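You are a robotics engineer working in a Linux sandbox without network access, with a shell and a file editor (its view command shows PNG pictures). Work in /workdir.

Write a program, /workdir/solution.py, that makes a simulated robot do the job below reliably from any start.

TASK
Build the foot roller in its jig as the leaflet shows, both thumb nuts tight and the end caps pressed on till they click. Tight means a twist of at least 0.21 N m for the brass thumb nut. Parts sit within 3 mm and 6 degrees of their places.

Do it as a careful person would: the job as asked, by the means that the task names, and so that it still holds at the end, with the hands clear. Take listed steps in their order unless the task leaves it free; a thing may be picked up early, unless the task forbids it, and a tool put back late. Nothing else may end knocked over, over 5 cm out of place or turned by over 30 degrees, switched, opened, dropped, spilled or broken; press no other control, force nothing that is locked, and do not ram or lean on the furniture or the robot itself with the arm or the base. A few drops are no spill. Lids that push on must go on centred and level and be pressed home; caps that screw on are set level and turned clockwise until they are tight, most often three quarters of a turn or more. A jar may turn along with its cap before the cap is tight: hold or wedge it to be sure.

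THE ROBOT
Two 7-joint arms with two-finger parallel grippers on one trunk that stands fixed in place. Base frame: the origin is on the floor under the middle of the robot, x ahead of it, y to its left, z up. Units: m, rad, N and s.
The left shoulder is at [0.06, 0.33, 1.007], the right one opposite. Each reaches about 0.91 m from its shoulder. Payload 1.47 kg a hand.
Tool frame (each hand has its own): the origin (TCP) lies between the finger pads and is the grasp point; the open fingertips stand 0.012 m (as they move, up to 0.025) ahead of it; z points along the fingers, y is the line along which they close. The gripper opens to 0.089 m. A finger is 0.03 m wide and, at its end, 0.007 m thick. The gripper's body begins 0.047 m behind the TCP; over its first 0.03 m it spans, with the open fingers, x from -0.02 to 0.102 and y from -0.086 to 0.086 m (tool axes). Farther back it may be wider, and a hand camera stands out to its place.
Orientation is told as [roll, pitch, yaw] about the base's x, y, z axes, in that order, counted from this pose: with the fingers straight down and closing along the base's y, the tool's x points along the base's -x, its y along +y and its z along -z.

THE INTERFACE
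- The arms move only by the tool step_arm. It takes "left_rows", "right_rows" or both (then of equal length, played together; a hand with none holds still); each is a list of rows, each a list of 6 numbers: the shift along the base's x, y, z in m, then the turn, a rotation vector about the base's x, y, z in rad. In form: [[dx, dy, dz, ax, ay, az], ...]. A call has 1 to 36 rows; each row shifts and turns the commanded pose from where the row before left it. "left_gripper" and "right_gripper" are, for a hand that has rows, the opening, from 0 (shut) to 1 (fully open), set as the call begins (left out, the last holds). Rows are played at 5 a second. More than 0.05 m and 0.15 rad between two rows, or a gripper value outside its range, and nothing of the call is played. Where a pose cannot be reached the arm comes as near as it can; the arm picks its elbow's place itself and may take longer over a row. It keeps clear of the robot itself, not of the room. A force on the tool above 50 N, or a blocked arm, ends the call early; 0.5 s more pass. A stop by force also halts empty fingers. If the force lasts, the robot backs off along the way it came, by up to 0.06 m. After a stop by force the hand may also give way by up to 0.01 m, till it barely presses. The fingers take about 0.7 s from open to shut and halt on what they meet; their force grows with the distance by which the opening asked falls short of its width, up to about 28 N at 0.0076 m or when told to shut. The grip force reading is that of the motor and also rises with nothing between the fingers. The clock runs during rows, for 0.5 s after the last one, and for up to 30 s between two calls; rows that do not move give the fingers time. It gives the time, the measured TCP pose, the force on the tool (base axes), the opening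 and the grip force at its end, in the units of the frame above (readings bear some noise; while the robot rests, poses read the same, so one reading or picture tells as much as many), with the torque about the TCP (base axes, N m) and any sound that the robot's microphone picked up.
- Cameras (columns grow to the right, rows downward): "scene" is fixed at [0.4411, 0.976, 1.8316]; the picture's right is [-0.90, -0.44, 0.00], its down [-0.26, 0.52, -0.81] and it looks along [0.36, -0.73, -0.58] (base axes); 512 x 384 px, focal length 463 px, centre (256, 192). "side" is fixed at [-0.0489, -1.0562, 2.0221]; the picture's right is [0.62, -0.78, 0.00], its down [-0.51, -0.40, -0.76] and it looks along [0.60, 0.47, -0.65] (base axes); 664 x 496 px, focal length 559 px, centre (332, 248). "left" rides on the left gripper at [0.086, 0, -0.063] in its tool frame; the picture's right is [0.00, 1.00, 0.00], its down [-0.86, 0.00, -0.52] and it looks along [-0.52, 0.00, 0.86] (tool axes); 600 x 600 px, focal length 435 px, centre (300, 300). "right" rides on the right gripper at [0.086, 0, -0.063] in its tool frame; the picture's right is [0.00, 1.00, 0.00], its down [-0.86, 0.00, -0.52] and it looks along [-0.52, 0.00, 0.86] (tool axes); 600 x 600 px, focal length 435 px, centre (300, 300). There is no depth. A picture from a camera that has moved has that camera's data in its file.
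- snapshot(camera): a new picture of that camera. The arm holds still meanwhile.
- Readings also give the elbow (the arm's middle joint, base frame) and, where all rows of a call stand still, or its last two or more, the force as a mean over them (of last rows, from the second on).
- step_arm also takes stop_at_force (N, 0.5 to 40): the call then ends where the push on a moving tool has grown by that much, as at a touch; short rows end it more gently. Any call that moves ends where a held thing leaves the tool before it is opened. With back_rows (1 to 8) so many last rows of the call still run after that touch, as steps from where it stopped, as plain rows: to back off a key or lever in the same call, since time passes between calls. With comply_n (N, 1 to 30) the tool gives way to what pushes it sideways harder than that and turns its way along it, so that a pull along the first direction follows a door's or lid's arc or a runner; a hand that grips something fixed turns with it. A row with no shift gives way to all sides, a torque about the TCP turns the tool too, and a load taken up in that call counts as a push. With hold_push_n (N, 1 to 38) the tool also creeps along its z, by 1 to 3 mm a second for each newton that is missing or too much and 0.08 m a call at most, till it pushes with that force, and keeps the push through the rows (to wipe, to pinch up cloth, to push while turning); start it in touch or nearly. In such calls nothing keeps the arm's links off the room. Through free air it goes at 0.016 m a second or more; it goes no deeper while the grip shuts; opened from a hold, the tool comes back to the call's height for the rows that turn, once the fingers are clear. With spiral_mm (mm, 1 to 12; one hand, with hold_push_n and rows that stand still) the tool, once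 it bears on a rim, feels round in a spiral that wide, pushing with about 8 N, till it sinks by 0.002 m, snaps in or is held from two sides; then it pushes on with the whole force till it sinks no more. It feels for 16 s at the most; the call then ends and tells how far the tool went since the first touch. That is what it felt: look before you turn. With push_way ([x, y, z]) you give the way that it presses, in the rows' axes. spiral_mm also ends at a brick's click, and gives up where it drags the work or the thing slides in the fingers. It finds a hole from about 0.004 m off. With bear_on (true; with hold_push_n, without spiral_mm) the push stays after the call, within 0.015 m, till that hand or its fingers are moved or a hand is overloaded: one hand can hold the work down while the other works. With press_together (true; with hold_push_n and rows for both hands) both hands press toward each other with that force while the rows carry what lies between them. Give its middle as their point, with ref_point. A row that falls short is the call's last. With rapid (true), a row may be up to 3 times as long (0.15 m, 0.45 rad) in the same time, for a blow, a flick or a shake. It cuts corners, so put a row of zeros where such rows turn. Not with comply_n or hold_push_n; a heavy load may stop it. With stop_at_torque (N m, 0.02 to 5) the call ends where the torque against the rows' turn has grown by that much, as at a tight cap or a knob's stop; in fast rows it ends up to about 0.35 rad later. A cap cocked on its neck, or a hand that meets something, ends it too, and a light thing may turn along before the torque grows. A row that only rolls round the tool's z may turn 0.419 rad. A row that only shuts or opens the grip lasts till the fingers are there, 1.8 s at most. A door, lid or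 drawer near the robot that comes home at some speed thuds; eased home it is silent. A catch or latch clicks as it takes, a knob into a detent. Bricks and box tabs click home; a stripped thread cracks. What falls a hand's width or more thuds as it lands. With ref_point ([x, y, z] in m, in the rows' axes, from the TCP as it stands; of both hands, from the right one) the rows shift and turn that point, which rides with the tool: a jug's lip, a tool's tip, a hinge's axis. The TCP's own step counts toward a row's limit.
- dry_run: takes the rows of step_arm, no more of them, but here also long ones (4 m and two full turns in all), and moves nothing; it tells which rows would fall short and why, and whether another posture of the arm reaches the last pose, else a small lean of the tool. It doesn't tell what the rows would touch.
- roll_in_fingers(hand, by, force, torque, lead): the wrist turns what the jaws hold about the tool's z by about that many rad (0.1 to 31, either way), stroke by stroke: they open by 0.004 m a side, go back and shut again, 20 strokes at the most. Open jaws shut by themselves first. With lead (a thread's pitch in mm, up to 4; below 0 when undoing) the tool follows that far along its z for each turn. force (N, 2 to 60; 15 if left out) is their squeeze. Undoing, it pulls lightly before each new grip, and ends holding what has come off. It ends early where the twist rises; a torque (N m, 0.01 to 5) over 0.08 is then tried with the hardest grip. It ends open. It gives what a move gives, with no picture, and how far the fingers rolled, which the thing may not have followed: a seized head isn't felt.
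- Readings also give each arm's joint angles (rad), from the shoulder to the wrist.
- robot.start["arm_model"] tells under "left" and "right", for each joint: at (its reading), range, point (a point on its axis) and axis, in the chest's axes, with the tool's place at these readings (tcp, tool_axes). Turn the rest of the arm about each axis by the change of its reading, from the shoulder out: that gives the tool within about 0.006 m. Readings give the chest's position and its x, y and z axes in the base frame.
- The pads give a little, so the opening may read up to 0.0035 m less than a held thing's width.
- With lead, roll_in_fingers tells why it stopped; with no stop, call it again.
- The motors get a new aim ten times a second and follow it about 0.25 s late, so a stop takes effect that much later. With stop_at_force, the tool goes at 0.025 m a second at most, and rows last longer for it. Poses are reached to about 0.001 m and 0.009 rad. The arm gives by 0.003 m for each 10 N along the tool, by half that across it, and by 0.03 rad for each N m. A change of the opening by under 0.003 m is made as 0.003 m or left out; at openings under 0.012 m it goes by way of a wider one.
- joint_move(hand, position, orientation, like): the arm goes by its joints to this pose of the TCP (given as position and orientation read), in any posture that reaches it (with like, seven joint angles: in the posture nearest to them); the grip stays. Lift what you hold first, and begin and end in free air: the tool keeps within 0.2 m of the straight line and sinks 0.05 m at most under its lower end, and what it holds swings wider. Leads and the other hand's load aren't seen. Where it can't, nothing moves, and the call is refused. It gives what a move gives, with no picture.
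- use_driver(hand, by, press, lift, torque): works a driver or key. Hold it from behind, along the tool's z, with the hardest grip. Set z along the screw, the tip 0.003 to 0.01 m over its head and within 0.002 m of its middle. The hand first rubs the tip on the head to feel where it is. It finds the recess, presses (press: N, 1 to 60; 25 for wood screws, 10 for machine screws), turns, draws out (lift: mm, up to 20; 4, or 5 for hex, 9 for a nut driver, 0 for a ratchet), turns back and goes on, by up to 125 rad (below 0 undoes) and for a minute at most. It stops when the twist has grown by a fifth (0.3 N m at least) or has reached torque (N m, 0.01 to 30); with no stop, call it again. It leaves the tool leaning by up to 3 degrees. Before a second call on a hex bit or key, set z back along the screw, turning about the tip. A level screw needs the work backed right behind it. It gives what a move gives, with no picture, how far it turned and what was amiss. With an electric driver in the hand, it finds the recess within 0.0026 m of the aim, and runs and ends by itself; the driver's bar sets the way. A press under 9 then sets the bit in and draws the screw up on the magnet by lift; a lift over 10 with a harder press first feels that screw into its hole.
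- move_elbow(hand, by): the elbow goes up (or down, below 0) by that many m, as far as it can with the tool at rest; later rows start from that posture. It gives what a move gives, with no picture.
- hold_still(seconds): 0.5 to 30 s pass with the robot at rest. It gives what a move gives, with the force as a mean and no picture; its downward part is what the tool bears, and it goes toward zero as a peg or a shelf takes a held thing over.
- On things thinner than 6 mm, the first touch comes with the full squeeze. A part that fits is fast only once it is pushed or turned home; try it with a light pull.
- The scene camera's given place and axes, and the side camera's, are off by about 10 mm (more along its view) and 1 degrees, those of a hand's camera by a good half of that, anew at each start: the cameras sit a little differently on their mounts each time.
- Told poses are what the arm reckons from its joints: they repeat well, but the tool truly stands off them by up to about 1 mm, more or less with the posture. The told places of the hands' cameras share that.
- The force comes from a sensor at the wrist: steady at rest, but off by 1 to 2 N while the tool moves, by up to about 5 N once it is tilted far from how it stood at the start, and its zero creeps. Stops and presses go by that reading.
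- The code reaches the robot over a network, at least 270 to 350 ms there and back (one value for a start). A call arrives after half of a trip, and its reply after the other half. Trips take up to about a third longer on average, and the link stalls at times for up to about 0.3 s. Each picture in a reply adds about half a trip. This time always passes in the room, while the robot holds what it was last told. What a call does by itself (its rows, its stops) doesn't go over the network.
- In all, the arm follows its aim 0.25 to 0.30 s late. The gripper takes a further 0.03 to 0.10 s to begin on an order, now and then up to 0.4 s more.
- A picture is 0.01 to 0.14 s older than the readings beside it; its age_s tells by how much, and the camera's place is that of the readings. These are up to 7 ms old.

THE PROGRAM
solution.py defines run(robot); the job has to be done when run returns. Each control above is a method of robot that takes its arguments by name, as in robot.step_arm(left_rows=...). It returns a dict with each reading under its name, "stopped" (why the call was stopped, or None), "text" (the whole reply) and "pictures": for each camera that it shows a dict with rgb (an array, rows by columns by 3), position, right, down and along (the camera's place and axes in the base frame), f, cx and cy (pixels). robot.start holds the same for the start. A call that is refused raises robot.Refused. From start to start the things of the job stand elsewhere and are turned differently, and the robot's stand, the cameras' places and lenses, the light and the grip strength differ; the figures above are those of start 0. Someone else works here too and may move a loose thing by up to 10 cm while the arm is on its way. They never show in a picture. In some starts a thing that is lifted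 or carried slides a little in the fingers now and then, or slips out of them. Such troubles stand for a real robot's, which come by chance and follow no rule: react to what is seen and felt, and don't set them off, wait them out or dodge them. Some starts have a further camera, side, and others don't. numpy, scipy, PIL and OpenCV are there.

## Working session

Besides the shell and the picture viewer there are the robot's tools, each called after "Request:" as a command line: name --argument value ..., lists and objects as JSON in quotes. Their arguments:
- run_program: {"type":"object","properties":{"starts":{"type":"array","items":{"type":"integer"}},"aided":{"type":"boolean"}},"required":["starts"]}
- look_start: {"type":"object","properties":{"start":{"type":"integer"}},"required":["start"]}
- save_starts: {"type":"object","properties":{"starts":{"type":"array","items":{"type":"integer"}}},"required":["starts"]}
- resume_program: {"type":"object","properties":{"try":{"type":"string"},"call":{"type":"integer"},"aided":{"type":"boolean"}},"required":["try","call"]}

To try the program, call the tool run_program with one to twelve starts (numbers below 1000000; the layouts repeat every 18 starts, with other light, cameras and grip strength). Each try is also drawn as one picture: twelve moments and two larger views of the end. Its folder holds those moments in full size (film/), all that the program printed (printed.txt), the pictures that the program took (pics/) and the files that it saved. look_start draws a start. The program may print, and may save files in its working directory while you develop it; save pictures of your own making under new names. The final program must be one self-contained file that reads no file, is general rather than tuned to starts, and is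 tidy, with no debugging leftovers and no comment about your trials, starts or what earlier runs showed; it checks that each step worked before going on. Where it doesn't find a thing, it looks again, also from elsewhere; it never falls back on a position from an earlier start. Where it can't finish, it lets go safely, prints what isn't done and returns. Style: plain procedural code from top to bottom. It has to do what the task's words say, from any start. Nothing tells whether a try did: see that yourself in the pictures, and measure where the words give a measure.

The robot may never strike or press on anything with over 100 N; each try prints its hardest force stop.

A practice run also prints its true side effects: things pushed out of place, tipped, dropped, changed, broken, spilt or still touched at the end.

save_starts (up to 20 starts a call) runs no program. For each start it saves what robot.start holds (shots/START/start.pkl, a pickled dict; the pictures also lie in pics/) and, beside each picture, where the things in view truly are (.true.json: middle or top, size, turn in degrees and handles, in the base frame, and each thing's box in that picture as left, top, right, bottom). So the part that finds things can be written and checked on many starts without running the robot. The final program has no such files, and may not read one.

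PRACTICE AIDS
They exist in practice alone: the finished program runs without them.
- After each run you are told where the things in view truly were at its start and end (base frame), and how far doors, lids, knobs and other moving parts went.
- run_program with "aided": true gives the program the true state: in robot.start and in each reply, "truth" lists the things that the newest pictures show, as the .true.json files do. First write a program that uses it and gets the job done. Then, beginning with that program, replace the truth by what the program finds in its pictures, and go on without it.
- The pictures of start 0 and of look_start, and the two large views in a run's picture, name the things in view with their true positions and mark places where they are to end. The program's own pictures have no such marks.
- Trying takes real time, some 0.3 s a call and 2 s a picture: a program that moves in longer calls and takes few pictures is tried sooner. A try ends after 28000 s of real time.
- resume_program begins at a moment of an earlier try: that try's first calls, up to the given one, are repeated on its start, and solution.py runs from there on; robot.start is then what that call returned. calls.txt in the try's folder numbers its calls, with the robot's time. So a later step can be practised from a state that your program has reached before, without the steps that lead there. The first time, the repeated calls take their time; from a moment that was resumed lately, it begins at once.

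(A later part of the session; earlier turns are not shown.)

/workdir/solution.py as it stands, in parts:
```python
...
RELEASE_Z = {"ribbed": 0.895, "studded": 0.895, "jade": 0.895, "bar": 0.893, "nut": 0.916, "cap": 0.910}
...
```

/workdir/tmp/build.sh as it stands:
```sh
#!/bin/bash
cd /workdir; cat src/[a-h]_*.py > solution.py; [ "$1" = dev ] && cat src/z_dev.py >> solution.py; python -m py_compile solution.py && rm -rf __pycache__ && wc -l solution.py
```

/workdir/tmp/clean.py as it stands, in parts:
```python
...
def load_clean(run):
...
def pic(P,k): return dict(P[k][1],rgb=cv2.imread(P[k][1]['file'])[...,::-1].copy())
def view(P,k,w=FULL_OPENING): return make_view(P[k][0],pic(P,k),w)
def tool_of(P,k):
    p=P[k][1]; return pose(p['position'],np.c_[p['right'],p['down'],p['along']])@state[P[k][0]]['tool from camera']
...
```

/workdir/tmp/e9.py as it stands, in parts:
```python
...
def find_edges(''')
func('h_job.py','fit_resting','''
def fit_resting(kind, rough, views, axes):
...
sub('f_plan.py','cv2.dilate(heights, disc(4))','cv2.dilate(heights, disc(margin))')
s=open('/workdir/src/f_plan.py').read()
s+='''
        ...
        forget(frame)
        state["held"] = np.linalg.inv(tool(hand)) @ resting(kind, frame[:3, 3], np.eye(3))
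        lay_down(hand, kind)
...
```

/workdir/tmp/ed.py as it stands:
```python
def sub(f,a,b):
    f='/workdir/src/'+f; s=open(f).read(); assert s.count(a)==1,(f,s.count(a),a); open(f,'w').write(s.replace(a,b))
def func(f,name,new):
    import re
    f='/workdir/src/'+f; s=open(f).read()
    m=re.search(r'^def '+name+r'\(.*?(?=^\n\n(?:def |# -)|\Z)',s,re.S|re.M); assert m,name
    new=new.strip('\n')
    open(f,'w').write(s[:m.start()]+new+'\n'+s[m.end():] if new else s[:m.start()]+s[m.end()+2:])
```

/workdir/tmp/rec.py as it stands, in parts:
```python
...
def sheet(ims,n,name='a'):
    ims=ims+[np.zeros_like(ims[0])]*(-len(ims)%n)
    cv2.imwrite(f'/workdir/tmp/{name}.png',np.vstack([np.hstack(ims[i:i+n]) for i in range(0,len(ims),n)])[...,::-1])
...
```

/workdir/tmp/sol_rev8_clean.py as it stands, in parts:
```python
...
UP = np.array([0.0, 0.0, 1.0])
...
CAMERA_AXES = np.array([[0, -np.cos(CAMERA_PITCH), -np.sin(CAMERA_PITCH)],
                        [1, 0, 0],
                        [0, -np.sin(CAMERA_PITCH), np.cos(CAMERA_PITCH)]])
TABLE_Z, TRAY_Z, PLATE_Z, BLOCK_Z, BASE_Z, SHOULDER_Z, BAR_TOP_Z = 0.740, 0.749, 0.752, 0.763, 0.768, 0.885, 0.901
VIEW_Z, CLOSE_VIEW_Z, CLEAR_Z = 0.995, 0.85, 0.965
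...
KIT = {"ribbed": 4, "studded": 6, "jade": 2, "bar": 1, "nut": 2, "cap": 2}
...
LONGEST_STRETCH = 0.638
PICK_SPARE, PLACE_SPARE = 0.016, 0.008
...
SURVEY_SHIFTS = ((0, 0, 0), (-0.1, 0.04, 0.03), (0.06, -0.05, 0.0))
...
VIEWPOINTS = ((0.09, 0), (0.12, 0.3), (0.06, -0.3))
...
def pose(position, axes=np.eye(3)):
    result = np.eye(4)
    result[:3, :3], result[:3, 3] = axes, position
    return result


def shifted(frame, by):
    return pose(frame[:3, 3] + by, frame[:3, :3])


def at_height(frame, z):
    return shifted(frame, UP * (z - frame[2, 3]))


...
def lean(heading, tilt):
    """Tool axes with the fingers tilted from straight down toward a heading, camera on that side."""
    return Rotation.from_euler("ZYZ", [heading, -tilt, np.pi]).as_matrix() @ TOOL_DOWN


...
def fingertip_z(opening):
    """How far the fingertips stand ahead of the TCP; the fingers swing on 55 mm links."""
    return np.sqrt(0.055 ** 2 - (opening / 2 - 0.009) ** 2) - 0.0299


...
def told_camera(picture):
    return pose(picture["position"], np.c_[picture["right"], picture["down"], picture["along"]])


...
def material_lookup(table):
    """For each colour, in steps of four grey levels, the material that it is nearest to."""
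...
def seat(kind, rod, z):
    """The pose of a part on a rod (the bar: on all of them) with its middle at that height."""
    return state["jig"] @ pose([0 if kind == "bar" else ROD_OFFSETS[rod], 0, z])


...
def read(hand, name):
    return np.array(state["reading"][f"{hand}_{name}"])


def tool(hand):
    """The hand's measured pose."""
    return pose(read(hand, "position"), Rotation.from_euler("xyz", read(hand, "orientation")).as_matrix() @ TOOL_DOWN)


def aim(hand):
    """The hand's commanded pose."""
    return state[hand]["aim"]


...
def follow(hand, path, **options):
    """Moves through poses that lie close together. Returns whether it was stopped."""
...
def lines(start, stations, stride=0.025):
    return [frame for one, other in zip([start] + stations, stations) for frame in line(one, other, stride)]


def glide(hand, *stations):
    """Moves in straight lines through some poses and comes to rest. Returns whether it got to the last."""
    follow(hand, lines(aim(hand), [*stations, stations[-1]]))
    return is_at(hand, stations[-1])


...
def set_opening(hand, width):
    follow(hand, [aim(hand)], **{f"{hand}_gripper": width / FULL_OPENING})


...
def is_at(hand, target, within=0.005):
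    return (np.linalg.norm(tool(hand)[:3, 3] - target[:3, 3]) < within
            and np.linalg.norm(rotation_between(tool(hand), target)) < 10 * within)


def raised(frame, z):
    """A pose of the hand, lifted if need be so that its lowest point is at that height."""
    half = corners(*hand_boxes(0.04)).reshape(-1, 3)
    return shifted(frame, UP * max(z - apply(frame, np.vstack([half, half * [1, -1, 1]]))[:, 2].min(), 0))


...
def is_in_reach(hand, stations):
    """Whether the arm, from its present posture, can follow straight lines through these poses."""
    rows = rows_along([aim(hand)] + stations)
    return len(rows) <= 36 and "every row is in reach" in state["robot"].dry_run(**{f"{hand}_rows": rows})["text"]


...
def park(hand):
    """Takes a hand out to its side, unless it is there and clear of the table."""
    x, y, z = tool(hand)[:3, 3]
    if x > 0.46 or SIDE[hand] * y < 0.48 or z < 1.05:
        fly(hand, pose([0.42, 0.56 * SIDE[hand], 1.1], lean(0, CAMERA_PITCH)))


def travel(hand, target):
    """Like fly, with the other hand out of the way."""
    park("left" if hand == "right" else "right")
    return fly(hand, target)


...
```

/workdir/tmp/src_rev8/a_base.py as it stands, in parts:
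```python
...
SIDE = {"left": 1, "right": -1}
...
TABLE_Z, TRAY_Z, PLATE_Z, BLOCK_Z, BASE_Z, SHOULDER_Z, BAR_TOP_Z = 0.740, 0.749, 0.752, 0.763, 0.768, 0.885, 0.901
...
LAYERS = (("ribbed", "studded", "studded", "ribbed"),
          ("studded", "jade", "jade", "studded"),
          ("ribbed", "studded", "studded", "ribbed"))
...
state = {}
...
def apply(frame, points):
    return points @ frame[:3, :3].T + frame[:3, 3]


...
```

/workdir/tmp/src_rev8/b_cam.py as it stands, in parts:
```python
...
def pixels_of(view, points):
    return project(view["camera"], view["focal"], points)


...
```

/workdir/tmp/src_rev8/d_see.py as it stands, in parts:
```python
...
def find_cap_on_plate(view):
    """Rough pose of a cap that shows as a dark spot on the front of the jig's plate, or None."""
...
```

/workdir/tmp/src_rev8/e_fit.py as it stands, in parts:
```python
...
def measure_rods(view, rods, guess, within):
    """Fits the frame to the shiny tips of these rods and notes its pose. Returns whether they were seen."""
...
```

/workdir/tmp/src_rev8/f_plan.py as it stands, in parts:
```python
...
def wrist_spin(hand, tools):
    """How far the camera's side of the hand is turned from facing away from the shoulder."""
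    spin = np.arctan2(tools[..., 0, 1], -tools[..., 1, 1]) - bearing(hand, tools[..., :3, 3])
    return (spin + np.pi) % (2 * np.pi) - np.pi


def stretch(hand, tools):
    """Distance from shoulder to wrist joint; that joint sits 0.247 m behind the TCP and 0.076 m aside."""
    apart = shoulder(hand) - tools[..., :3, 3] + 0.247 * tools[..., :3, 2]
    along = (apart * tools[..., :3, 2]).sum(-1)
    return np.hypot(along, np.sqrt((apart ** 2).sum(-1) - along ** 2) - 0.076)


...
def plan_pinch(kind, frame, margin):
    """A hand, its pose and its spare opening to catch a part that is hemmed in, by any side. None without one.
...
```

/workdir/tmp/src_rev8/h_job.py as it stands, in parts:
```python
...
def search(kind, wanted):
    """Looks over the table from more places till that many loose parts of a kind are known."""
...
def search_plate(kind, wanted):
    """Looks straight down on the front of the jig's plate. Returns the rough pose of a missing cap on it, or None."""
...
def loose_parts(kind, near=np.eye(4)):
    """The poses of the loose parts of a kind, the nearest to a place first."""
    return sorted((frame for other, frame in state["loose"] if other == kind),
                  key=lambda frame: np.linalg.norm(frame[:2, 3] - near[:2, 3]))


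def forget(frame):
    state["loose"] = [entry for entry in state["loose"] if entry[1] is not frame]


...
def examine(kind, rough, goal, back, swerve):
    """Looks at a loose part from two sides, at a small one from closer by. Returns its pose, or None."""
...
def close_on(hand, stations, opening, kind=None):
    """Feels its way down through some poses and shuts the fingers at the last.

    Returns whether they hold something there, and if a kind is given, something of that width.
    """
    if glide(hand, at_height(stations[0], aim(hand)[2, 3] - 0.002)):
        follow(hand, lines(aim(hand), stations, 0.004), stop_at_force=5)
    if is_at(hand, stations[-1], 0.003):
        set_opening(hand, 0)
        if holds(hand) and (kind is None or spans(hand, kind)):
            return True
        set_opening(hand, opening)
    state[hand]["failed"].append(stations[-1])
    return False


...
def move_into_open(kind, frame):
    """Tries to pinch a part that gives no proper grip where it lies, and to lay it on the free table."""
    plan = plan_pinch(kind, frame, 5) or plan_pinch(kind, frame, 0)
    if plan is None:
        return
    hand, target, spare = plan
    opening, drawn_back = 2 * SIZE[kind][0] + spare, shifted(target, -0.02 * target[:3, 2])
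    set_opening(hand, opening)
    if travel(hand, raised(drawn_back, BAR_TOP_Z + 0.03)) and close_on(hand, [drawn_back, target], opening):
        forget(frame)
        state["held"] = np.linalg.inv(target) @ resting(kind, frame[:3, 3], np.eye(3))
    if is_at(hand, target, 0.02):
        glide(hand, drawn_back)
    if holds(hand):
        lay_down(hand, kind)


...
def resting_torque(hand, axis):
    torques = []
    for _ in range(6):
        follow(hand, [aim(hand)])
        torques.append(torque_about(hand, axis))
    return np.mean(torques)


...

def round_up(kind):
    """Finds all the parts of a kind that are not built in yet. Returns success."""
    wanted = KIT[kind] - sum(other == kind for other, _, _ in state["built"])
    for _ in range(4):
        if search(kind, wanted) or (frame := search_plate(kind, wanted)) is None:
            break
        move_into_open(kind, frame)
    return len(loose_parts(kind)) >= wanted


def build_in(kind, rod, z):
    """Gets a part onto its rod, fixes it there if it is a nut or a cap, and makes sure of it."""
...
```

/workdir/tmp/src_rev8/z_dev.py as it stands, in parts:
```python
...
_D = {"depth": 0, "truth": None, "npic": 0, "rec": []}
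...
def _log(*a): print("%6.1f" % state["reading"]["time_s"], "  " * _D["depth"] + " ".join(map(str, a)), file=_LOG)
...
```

View /workdir/tmp/a.png

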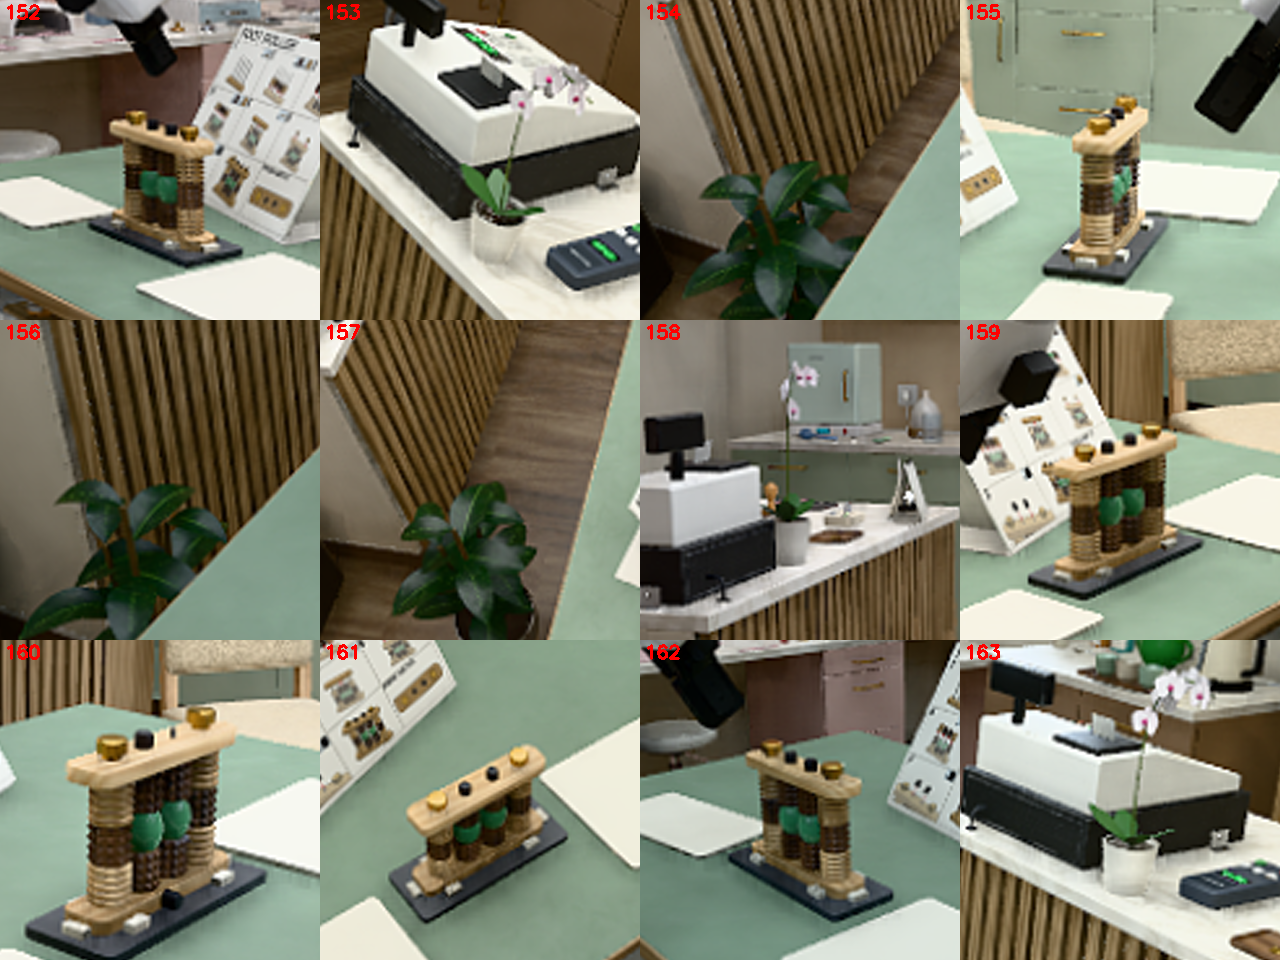

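```bash
cd /workdir && cat > tmp/ends.py <<'EOF'
import cv2,glob,sys,numpy as np
I=[]
for r in sorted(glob.glob('/workdir/runs/%s_start*'%sys.argv[1])):
    if sys.argv[2:] and r[-3:] not in sys.argv[2:]: continue
    im=cv2.imread(sorted(glob.glob(r+'/film/*'))[-1]); H,W=im.shape[:2]
    F=cv2.imread(r+'/film.png')[600:,:640].astype(int); m=((F[...,0]>200)&(F[...,2]>200)&(F[...,1]<90)).astype(np.float32)
    y,x=np.unravel_index(cv2.GaussianBlur(m,(0,0),18).argmax(),m.shape); s=min(640/W,400/H); x=(x-(640-W*s)/2)/s; y=(y-(400-H*s)/2)/s; k=2.0*s
    o=cv2.warpAffine(im,np.array([[k,0,125-k*x],[0,k,140-k*y]]),(250,250),flags=cv2.INTER_CUBIC); cv2.putText(o,r[-3:],(4,18),0,.6,(0,0,255),2); I.append(o)
n=4 if len(I)>6 else 3; I+=[I[0]*0]*(-len(I)%n)
cv2.imwrite('/workdir/tmp/a.png',np.vstack([np.hstack(I[k:k+n]) for k in range(0,len(I),n)]))
EOF
python tmp/ends.py 028 153 154 156 157 158 163
```

```text
(no output)
```

View /workdir/tmp/a.png

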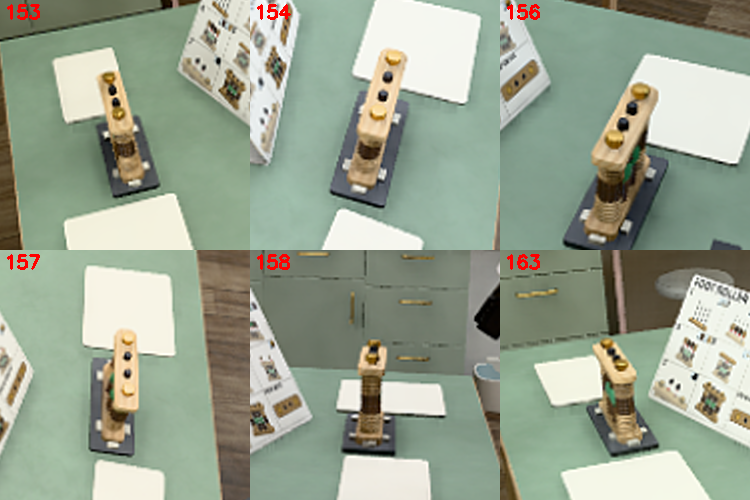

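```bash
cd /workdir/tmp && cat > t63.py <<'EOF'
from clean import *
P=load_clean('028_start160')
snaps=[l.split() for l in open('/workdir/runs/028_start160/calls.txt') if 'snapshot' in l]
o=[]
for k in P:
    T=tool_of(P,k)
    if float(snaps[k][1])>1380 and T[2,3]<1.07: o.append('k%d n%d c%s t%.0f %s(%.3f %.3f %.3f)'%(k,P[k][1]['n'],snaps[k][0],float(snaps[k][1]),P[k][0][0],*T[:3,3]))
print('; '.join(o))
EOF
python t63.py
```

```text
right [ 0.866  1.102 -9.224] [146. 169. 152.] 0.93
left [ 3.478 -3.983 -2.243] [152. 179. 158.] 0.87
True [ 0.63 -0.15 -0.  ]
k99 n711 c651 t1382 r(0.498 -0.519 0.831); k100 n715 c655 t1389 r(0.498 -0.519 0.781); k119 n771 c709 t1488 r(0.520 -0.150 0.995); k138 n833 c770 t1609 r(0.520 -0.150 0.994); k157 n898 c833 t1739 r(0.520 -0.151 0.995); k176 n950 c884 t1830 r(0.520 -0.150 0.995); k177 n953 c887 t1837 r(0.402 -0.481 0.850); k178 n957 c891 t1844 r(0.400 -0.599 0.850); k179 n962 c896 t1856 r(0.505 -0.560 0.831); k180 n966 c900 t1862 r(0.506 -0.561 0.781); k181 n969 c903 t1870 r(0.550 -0.149 0.971); k200 n1044 c977 t1999 r(0.519 -0.152 0.995); k219 n1106 c1038 t2116 r(0.520 -0.152 0.994); k238 n1171 c1101 t2242 r(0.519 -0.152 0.995); k257 n1222 c1152 t2336 r(0.520 -0.151 0.994)
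```

```bash
cd /workdir/tmp; cat > t64.py <<'EOF'
from clean import *
import zlib,base64
P=load_clean('028_start160')
state["built"] = [(k, r, BASE_Z + (2 * l + 1) * .019) for l, L in enumerate(LAYERS) for r, k in enumerate(L)] + [("bar", 0, .893),("nut",0,.916),("nut",3,.916)]
print(measure_rods(view(P,181,.018),[1,2],state['jig'],.004),state['jig'][:3,3])
ims=[]
for k in (119,138,157,176,257):
    v=view(P,k); F=find_cap_on_plate(v); pl=None if F is None else plan_pinch('cap',F,5) or plan_pinch('cap',F,0)
    print(k,None if F is None else apply(np.linalg.inv(state['jig']),F[:3,3]), pl and (pl[0],pl[1][:3,3],pl[1][:3,2],pl[2],apply(np.linalg.inv(pl[1]),np.array([.598,-.136,.761]))))
    c=pixels_of(v,np.array([.598,-.136,.761])); ims.append(cv2.warpAffine((255*(pic(P,k)['rgb']/255)**.6).astype(np.uint8),np.array([[2,0,100-2*c[0]],[0,2,100-2*c[1]]]),(200,200)))
sheet(ims,5)
state['tray'][state['plate']>0]=0
S={k:state[k] for k in('table','tray','plate','leaflet','jig','built')}; S['bare jig']=state['jig']; S['cal']={h:(state[h]['mount'],state[h]['table']) for h in SIDE}
open('st160.txt','w').write(base64.b64encode(zlib.compress(pickle.dumps(S),9)).decode())
EOF
python t64.py; wc -c st160.txt; sed -n '705,722p' ../runs/028_start160/calls.txt | tr '\n' ';'
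```

```text
right [ 0.866  1.102 -9.224] [146. 169. 152.] 0.93
left [ 3.478 -3.983 -2.243] [152. 179. 158.] 0.87
True [ 0.63 -0.15 -0.  ]
True [ 0.63  -0.151 -0.001]
119 [0.002 0.038 0.761] ('right', array([ 0.571, -0.149,  0.782]), array([ 0.802, -0.   , -0.598]), 0.016, array([-0.   , -0.013,  0.034]))
138 [0.009 0.038 0.761] ('right', array([ 0.571, -0.142,  0.782]), array([ 0.802, -0.   , -0.598]), 0.016, array([-0.001, -0.006,  0.034]))
157 [0.004 0.036 0.761] ('right', array([ 0.577, -0.147,  0.782]), array([ 0.802, -0.   , -0.598]), 0.016, array([-0.004, -0.011,  0.03 ]))
176 [0.004 0.036 0.761] ('right', array([ 0.577, -0.147,  0.782]), array([ 0.802, -0.   , -0.598]), 0.016, array([-0.004, -0.011,  0.03 ]))
257 [0.015 0.036 0.761] ('right', array([ 0.577, -0.136,  0.782]), array([ 0.802, -0.   , -0.598]), 0.016, array([-0.004,  0.   ,  0.029]))
12524 st160.txt
705 1477.5 s snapshot;706 1479.4 s step_arm;707 1483.8 s joint_move;708 1487.3 s joint_move;709 1487.6 s snapshot;710 1490.4 s step_arm;711 1493.2 s joint_move;712 1494.7 s step_arm;713 1496.0 s step_arm;714 1504.1 s step_arm;715 1507.2 s step_arm;716 1508.6 s step_arm;717 1510.7 s step_arm;718 1512.2 s step_arm;719 1513.6 s step_arm;720 1516.5 s step_arm;721 1519.5 s joint_move;722 1519.9 s snapshot;
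```

View /workdir/tmp/a.png

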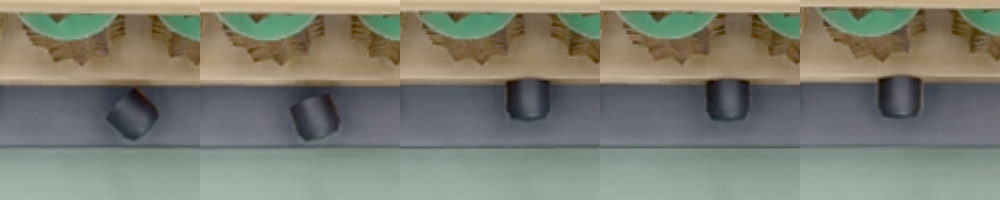

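```bash
cd /workdir/tmp && python - <<'EOF'
from ed import *
open('/workdir/src/f_plan.py','a').write('''

def plan_plate_pinch(kind, frame):
    """Like plan_pinch, for a small part on the front of the jig's plate.

    With its camera turned away from the rollers, the hand can go down close along them.
    """
    plate = at_height(state["jig"], PLATE_Z)
    along, out, _ = apply(np.linalg.inv(plate), frame[:3, 3])
    target = plate @ pose([along, 0.044, 0.0035], lean(np.pi / 2, -0.28)) @ pose([0, 0, -fingertip_z(0.02)])
    hands = [hand for hand in SIDE if stretch(hand, raised(target, CLEAR_Z)) < LONGEST_STRETCH]
    if not (hands and kind in ("nut", "cap") and abs(along) < 0.12 and 0.02 < out < 0.055):
        return None
    return min(hands, key=lambda hand: abs(wrist_spin(hand, target))), target, PICK_SPARE
''')
sub('h_job.py','plan = plan_pinch(kind, frame, 5) or plan_pinch(kind, frame, 0)','plan = plan_plate_pinch(kind, frame) or plan_pinch(kind, frame, 5) or plan_pinch(kind, frame, 0)')
sub('h_job.py','shifted(target, -0.02 * target[:3, 2])','shifted(target, -0.025 * target[:3, 2])')
sub('h_job.py','state["held"] = np.linalg.inv(target) @ resting','state["held"] = np.linalg.inv(tool(hand)) @ resting')
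sub('h_job.py','if is_at(hand, stations[-1], 0.003):','if is_at(hand, stations[-1], 0.003 if kind else 0.008):')
func('h_job.py','round_up','''def round_up(kind):
    """Finds all the parts of a kind that are not built in yet. Returns success."""
    wanted = KIT[kind] - sum(other == kind for other, _, _ in state["built"])
    for _ in range(4):
        if len(loose_parts(kind)) >= wanted or (frame := search_plate(kind, wanted)) is None:
            break
        move_into_open(kind, frame)
    return search(kind, wanted)
''')
EOF
cat > x_rev.py <<'EOF'

# ---- experiment: reversed pinch on the plate with the real stack
import zlib as _z, base64 as _b
_fc0 = find_cap_on_plate
def _caps():
    return [(apply(np.linalg.inv(state["jig"]), np.array(t["centre"])).round(3).tolist(), t["tilt"]) for t in _D["truth"] or [] if "cap" in t["name"]]
def find_cap_on_plate(view):
    F = _fc0(view); _log("SPOT", view["n"], None if F is None else apply(np.linalg.inv(state["jig"]), F[:3, 3]).round(3), "true", _caps()); return F
def _setup(robot):
    state.clear(); state.update({"robot": robot, "reading": dict(robot.start), "clicks": 0, "loose": []})
    state.update(_pickle.loads(_z.decompress(_b.b64decode(_ST))))
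    for hand in SIDE:
        r = robot.snapshot(camera=hand); state["reading"].update(r)
        tcp = apply(np.linalg.inv(told_camera(r["pictures"][hand])), read(hand, "position"))
        state[hand] = {"aim": tool(hand), "tool from camera": pose(tcp, CAMERA_AXES.T), "failed": [], "mount": state["cal"][hand][0], "lookup": material_lookup(state["cal"][hand][1])}
def _put(along, spin):
    goal = seat("cap", 1, .91); frame = examine("cap", loose_parts("cap", goal)[0], goal, *VIEWPOINTS[0])
    hand, T, _ = plan_plate_pinch("cap", state["jig"] @ pose([along, .036, .76]))
    G = shifted(T, frame[:3, 3] - (state["jig"] @ pose([along, .036, .7585]))[:3, 3])
    set_opening(hand, .04); travel(hand, shifted(G, .04 * UP))
    if not close_on(hand, [G], .04): return False
    forget(frame); B = shifted(T, -.025 * T[:3, 2]); glide(hand, at_height(G, B[2, 3] + .01), shifted(B, [-.02, 0, .01]))
    follow(hand, lines(aim(hand), [B, shifted(T, .001 * UP)], .004), stop_at_force=4); set_opening(hand, .028); glide(hand, B); _log("DROP", along); return True
def _run0(robot):
    global SURVEY_SHIFTS
    _setup(robot); SURVEY_SHIFTS = SURVEY_SHIFTS[:1]
    state["loose"] = [("cap", pose([.508, -.562, .757]))]
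    for along in _ALONG:
        for h in SIDE: state[h]["failed"] = []
        if along is not None and not _put(along, 0): print("no put", end="; "); continue
        t0 = state["reading"]["time_s"]; ok = round_up("cap"); _log("RESULT", ok, "%.0f s" % (state["reading"]["time_s"] - t0)); print(along, ok, end="; ")
        if not ok: break
    jig = state["jig"]
    for x, y in _CORNERS:
        state["jig"] = pose([x, y, 0], jig[:3, :3]); hand, T, _ = plan_plate_pinch("cap", state["jig"] @ pose([-.04 if y < -.1 else .04, .036, .76])); state["jig"] = jig
        ok = travel(hand, raised(T, CLEAR_Z)); print((x, y), hand, ok, is_in_reach(hand, [T]), np.round(read(hand, "joint angles"), 1))
    for h in SIDE: park(h)
_ALONG = (None, -.03, .046, -.092)
_CORNERS = ((.58, -.2), (.73, -.2), (.73, 0), (.58, 0))
EOF
cd /workdir; tmp/build.sh dev && cat tmp/x_rev.py >> solution.py && echo "_ST='$(cat tmp/st160.txt)'" >> solution.py
```

```text
1557 solution.py
```

Request:
resume_program --try "028_start160" --call 708 --aided true

```text
start 160: the program ran to its end; ended at 1835 s after 143 calls; force stops 0; side effects: none; picture: runs/029_start160/film.png
truly, at the start (base frame, m): ribbed roller middle [0.552, 0.261, 0.768], turned -90.0 degrees; studded roller middle [0.706, 0.173, 0.759], turned 85.0 degrees; studded roller middle [0.578, -0.491, 0.768], turned -90.0 degrees; ribbed roller middle [0.552, 0.048, 0.768], turned -90.0 degrees; studded roller middle [0.578, -0.349, 0.768], turned -90.0 degrees; jade roller middle [0.552, 0.19, 0.768], turned -90.0 degrees; jade roller middle [0.628, 0.119, 0.768], turned -90.0 degrees; studded roller middle [0.578, -0.562, 0.768], turned -90.0 degrees; ribbed roller middle [0.628, 0.261, 0.768],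 turned -90.0 degrees; studded roller middle [0.578, -0.42, 0.768], turned -90.0 degrees; studded roller middle [0.552, 0.119, 0.768], turned -90.0 degrees; ribbed roller middle [0.628, 0.048, 0.768], turned -90.0 degrees; side bar middle [0.66, -0.455, 0.757], turned -90.0 degrees; brass thumb nut middle [0.508, -0.349, 0.758], turned 90.0 degrees; black end cap middle [0.5, -0.521, 0.757], turned -157.0 degrees; brass thumb nut middle [0.508, -0.42, 0.758], turned 90.0 degrees
truly, at the end (base frame, m): ribbed roller middle [0.629, -0.22, 0.863], turned -131.0 degrees; studded roller middle [0.63, -0.128, 0.863], turned -16.0 degrees; studded roller middle [0.63, -0.219, 0.825], turned 17.0 degrees; ribbed roller middle [0.63, -0.219, 0.787], turned -105.0 degrees; studded roller middle [0.63, -0.128, 0.787], turned -69.0 degrees; jade roller middle [0.63, -0.173, 0.825], turned -114.0 degrees; jade roller middle [0.63, -0.128, 0.825], turned -135.0 degrees; studded roller middle [0.63, -0.174, 0.863], turned -13.0 degrees; ribbed roller middle [0.631, -0.081, 0.863], turned -135.0 degrees; studded roller middle [0.63, -0.174, 0.787], turned -17.0 degrees; studded roller middle [0.631, -0.082, 0.825], turned -95.0 degrees; ribbed roller middle [0.63, -0.082, 0.787], turned -103.0 degrees; side bar middle [0.63, -0.15, 0.893], turned -91.0 degrees; brass thumb nut middle [0.63, -0.082, 0.91], turned 98.0 degrees; black end cap middle [0.483, -0.101, 0.748], turned -8.0 degrees; brass thumb nut middle [0.63, -0.22, 0.91], turned 107.0 degrees
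None True; -0.03 True; 0.046 True; no put; (0.58, -0.2) right True True [ 0.8 -0.2 -0.5  2.2 -0.2  0.8 -2.8]
(0.73, -0.2) right True True [ 0.   0.3  0.2  1.7 -0.1  0.9 -2.9]
(0.73, 0) right True True [ 0.5  0.8  0.1  0.9 -0.3  1.2 -2.5]
(0.58, 0) right True True [ 0.6  0.3  0.2  1.7 -0.3  1.  -2.3]
t=1835 pics=11
```

```bash
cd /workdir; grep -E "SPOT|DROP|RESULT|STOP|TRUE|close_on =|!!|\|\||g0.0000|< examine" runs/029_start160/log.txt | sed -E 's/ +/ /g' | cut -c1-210
```

```text
1490.9 SPOT 0 [0.003 0.038 0.761] true [([0.001, 0.039, 0.762], 90)]
1516.9 . #13 l step_ 1 g0.0000 0.5784 -0.1480 0.7813 e(-0.3 -0.3 1.7) F [-2.2, 0.8, -0.1] Tz -0.03 w 0.0207 28.1 
1516.9 < close_on = True
1528.5 . #17 l step_ 31 0.4954 -0.1602 0.7695 e(0.0 0.3 29.5) F [0.5, 0.1, -0.3] Tz 0.01 w 0.0207 28.0 [ 1. 0.9 -0.2 1.3 -0.2 1. -1.3] STOP in row 20 (left hand): force
1530.2 RESULT True 43 s
1547.2 < examine = P(0.5091 -0.1516 0.7487|z 0.04 -1.00 0.00|x -0.00 -0.00 -1.00)
1568.1 . #34 r step_ 1 g0.0000 0.4945 -0.1515 0.7700 e(0.3 0.0 -0.4) F [1.8, -0.4, -0.9] Tz -0.02 w 0.0156 27.5 
1568.1 < close_on = True
1573.3 . #36 r step_ 13 0.5743 -0.1801 0.7935 e(-4.2 0.6 12.9) F [0.9, -0.3, -0.8] Tz -0.04 w 0.0156 28.0 STOP in row 11 (right hand): force
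1576.0 DROP -0.03
1585.3 SPOT 3 [-0.039 0.04 0.761] true [([-0.044, 0.042, 0.761], 180)]
1606.2 . #48 r step_ 10 0.5747 -0.1891 0.7906 e(-3.8 0.6 11.0) F [-0.6, -0.3, -1.6] Tz -0.05 w 0.034 0.1 STOP in row 9 (right hand): force
1606.2 < close_on = False
1617.0 SPOT 4 [-0.04 0.04 0.761] true [([-0.044, 0.042, 0.761], 180)]
1638.5 . #59 r step_ 10 0.5776 -0.1905 0.7821 e(-0.9 0.2 2.5) F [-0.4, -0.4, -1.1] Tz -0.03 w 0.0336 0.1 STOP in row 10 (right hand): force
1639.8 . #60 r step_ 1 g0.0000 0.5777 -0.1906 0.7826 e(0.1 -0.1 0.5) F [-0.3, -0.7, -0.8] Tz -0.02 w 0.0173 28.0 
1639.8 < close_on = True
1650.3 . #64 r step_ 26 0.5053 -0.1391 0.7709 e(0.5 0.2 30.9) F [2.1, -0.3, -0.4] Tz -0.13 w 0.0173 27.7 [ 0.8 0.5 -0.4 2.1 -0.1 0.8 -1. ] STOP in row 13 (right hand): force
1652.2 RESULT True 76 s
1672.0 < examine = P(0.5065 -0.1469 0.7480|z 0.00 -0.00 -1.00|x 1.00 0.00 0.00)
1689.2 . #81 l step_ 1 g0.0000 0.4912 -0.1468 0.7697 e(-0.4 -0.0 0.0) F [0.4, 0.0, -0.3] Tz 0.0 w 0.0179 27.8 
1689.2 < close_on = True
1695.1 . #83 l step_ 13 0.5782 -0.1061 0.7817 e(-0.7 -1.4 1.1) F [-1.7, -0.8, 0.5] Tz -0.05 w 0.0179 27.8 STOP in row 13 (left hand): force
1697.8 DROP 0.046
1708.8 SPOT 7 [0.04 0.039 0.761] true [([0.044, 0.038, 0.761], 180)]
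1731.6 . #97 l step_ 10 0.5755 -0.1116 0.7928 e(-3.4 -0.9 13.2) F [-0.2, 0.3, -0.1] Tz -0.02 w 0.034 0.0 STOP in row 9 (left hand): force
1731.6 < close_on = False
1743.6 SPOT 8 [0.04 0.038 0.761] true [([0.044, 0.038, 0.761], 180)]
1766.6 . #110 l step_ 10 0.5784 -0.1118 0.7821 e(-0.5 -1.1 2.5) F [-0.2, 0.2, -0.4] Tz -0.03 w 0.034 0.1 STOP in row 10 (left hand): force
1768.2 . #111 l step_ 1 g0.0000 0.5786 -0.1115 0.7822 e(0.2 0.3 0.1) F [-1.8, 0.7, -0.2] Tz -0.01 w 0.0179 28.0 
1768.2 < close_on = True
1776.8 . #115 l step_ 26 0.4964 -0.1607 0.7702 e(0.7 0.1 30.2) F [0.7, 0.2, 0.0] Tz 0.01 w 0.0179 27.5 [ 1.1 0.9 -0.2 1.3 -0.1 1. -1.3] STOP in row 13 (left hand): force
1778.1 RESULT True 80 s
1794.8 < examine = P(0.5067 -0.1505 0.7480|z 0.00 -0.00 -1.00|x 1.00 -0.00 0.00)
1815.7 . #132 r step_ 1 g0.0000 0.4923 -0.1505 0.7695 e(0.5 -0.1 -0.2) F [1.6, -0.2, -1.0] Tz -0.05 w 0.0 22.7 
1817.3 < close_on = False
```

```bash
cd /workdir/tmp && python - <<'EOF'
from ed import *
sub('h_job.py','''    for _ in range(4):
        if len(loose_parts(kind)) >= wanted''','''    for _ in range(6):
        if len(loose_parts(kind)) >= wanted''')
EOF
cd /workdir; tmp/build.sh dev && cat tmp/x_rev.py >> solution.py && echo "_ST='$(cat tmp/st160.txt)'" >> solution.py && cat >> solution.py <<'EOF'
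def _run0(robot):
    _setup(robot)
    state["loose"] = [("cap", pose([.508, -.562, .757]))]
    for rod in (1, 2):
        build_in("cap", rod, RELEASE_Z["cap"]); print("cap", rod, "clicks", state["clicks"], end="; ")
    for h in SIDE: park(h)
EOF
```

```text
1557 solution.py
```

Request:
resume_program --try "028_start160" --call 708

```text
start 160: the program ran to its end; ended at 1736 s after 123 calls; force stops 0; side effects: none; picture: runs/030_start160/film.png
truly, at the start (base frame, m): ribbed roller middle [0.552, 0.261, 0.768], turned -90.0 degrees; studded roller middle [0.706, 0.173, 0.759], turned 85.0 degrees; studded roller middle [0.578, -0.491, 0.768], turned -90.0 degrees; ribbed roller middle [0.552, 0.048, 0.768], turned -90.0 degrees; studded roller middle [0.578, -0.349, 0.768], turned -90.0 degrees; jade roller middle [0.552, 0.19, 0.768], turned -90.0 degrees; jade roller middle [0.628, 0.119, 0.768], turned -90.0 degrees; studded roller middle [0.578, -0.562, 0.768], turned -90.0 degrees; ribbed roller middle [0.628, 0.261, 0.768], turned -90.0 degrees; studded roller middle [0.578, -0.42, 0.768], turned -90.0 degrees; studded roller middle [0.552, 0.119, 0.768], turned -90.0 degrees; ribbed roller middle [0.628, 0.048, 0.768], turned -90.0 degrees; side bar middle [0.66, -0.455, 0.757], turned -90.0 degrees; brass thumb nut middle [0.508, -0.349, 0.758], turned 90.0 degrees; black end cap middle [0.5, -0.521, 0.757], turned -157.0 degrees; brass thumb nut middle [0.508, -0.42, 0.758], turned 90.0 degrees
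truly, at the end (base frame, m): ribbed roller middle [0.631, -0.219, 0.863], turned -128.0 degrees; studded roller middle [0.63, -0.127, 0.863], turned -16.0 degrees; studded roller middle [0.63, -0.219, 0.825], turned 16.0 degrees; ribbed roller middle [0.63, -0.219, 0.787], turned -105.0 degrees; studded roller middle [0.63, -0.127, 0.787], turned -69.0 degrees; jade roller middle [0.63, -0.173, 0.825], turned -114.0 degrees; jade roller middle [0.63, -0.128, 0.825], turned -136.0 degrees; studded roller middle [0.63, -0.173, 0.863], turned -13.0 degrees; ribbed roller middle [0.631, -0.081, 0.863], turned -135.0 degrees; studded roller middle [0.63, -0.173, 0.787], turned -17.0 degrees; studded roller middle [0.631, -0.081, 0.825], turned -95.0 degrees; ribbed roller middle [0.63, -0.082, 0.787], turned -103.0 degrees; side bar middle [0.63, -0.149, 0.893], turned -91.0 degrees; brass thumb nut middle [0.631, -0.081, 0.91], turned 98.0 degrees; black end cap middle [0.631, -0.127, 0.909], turned 79.0 degrees; brass thumb nut middle [0.63, -0.219, 0.91], turned 107.0 degrees
cap 1 clicks 1; cap 2 clicks 1; t=1736 pics=15
```

```bash
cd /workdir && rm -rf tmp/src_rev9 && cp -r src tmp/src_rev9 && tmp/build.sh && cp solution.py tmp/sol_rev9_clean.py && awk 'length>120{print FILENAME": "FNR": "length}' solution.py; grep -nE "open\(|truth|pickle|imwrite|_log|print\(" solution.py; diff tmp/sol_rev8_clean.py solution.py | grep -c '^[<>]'
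```

```text
1472 solution.py
1179:def move_into_open(kind, frame):
1284:            move_into_open(kind, frame)
1414:        move_into_open(kind, frame)
1465:        print("The foot roller is built.")
1467:        print(f"Stopped because {trouble}. Not done: {', '.join(state['to do'])}.")
28
```

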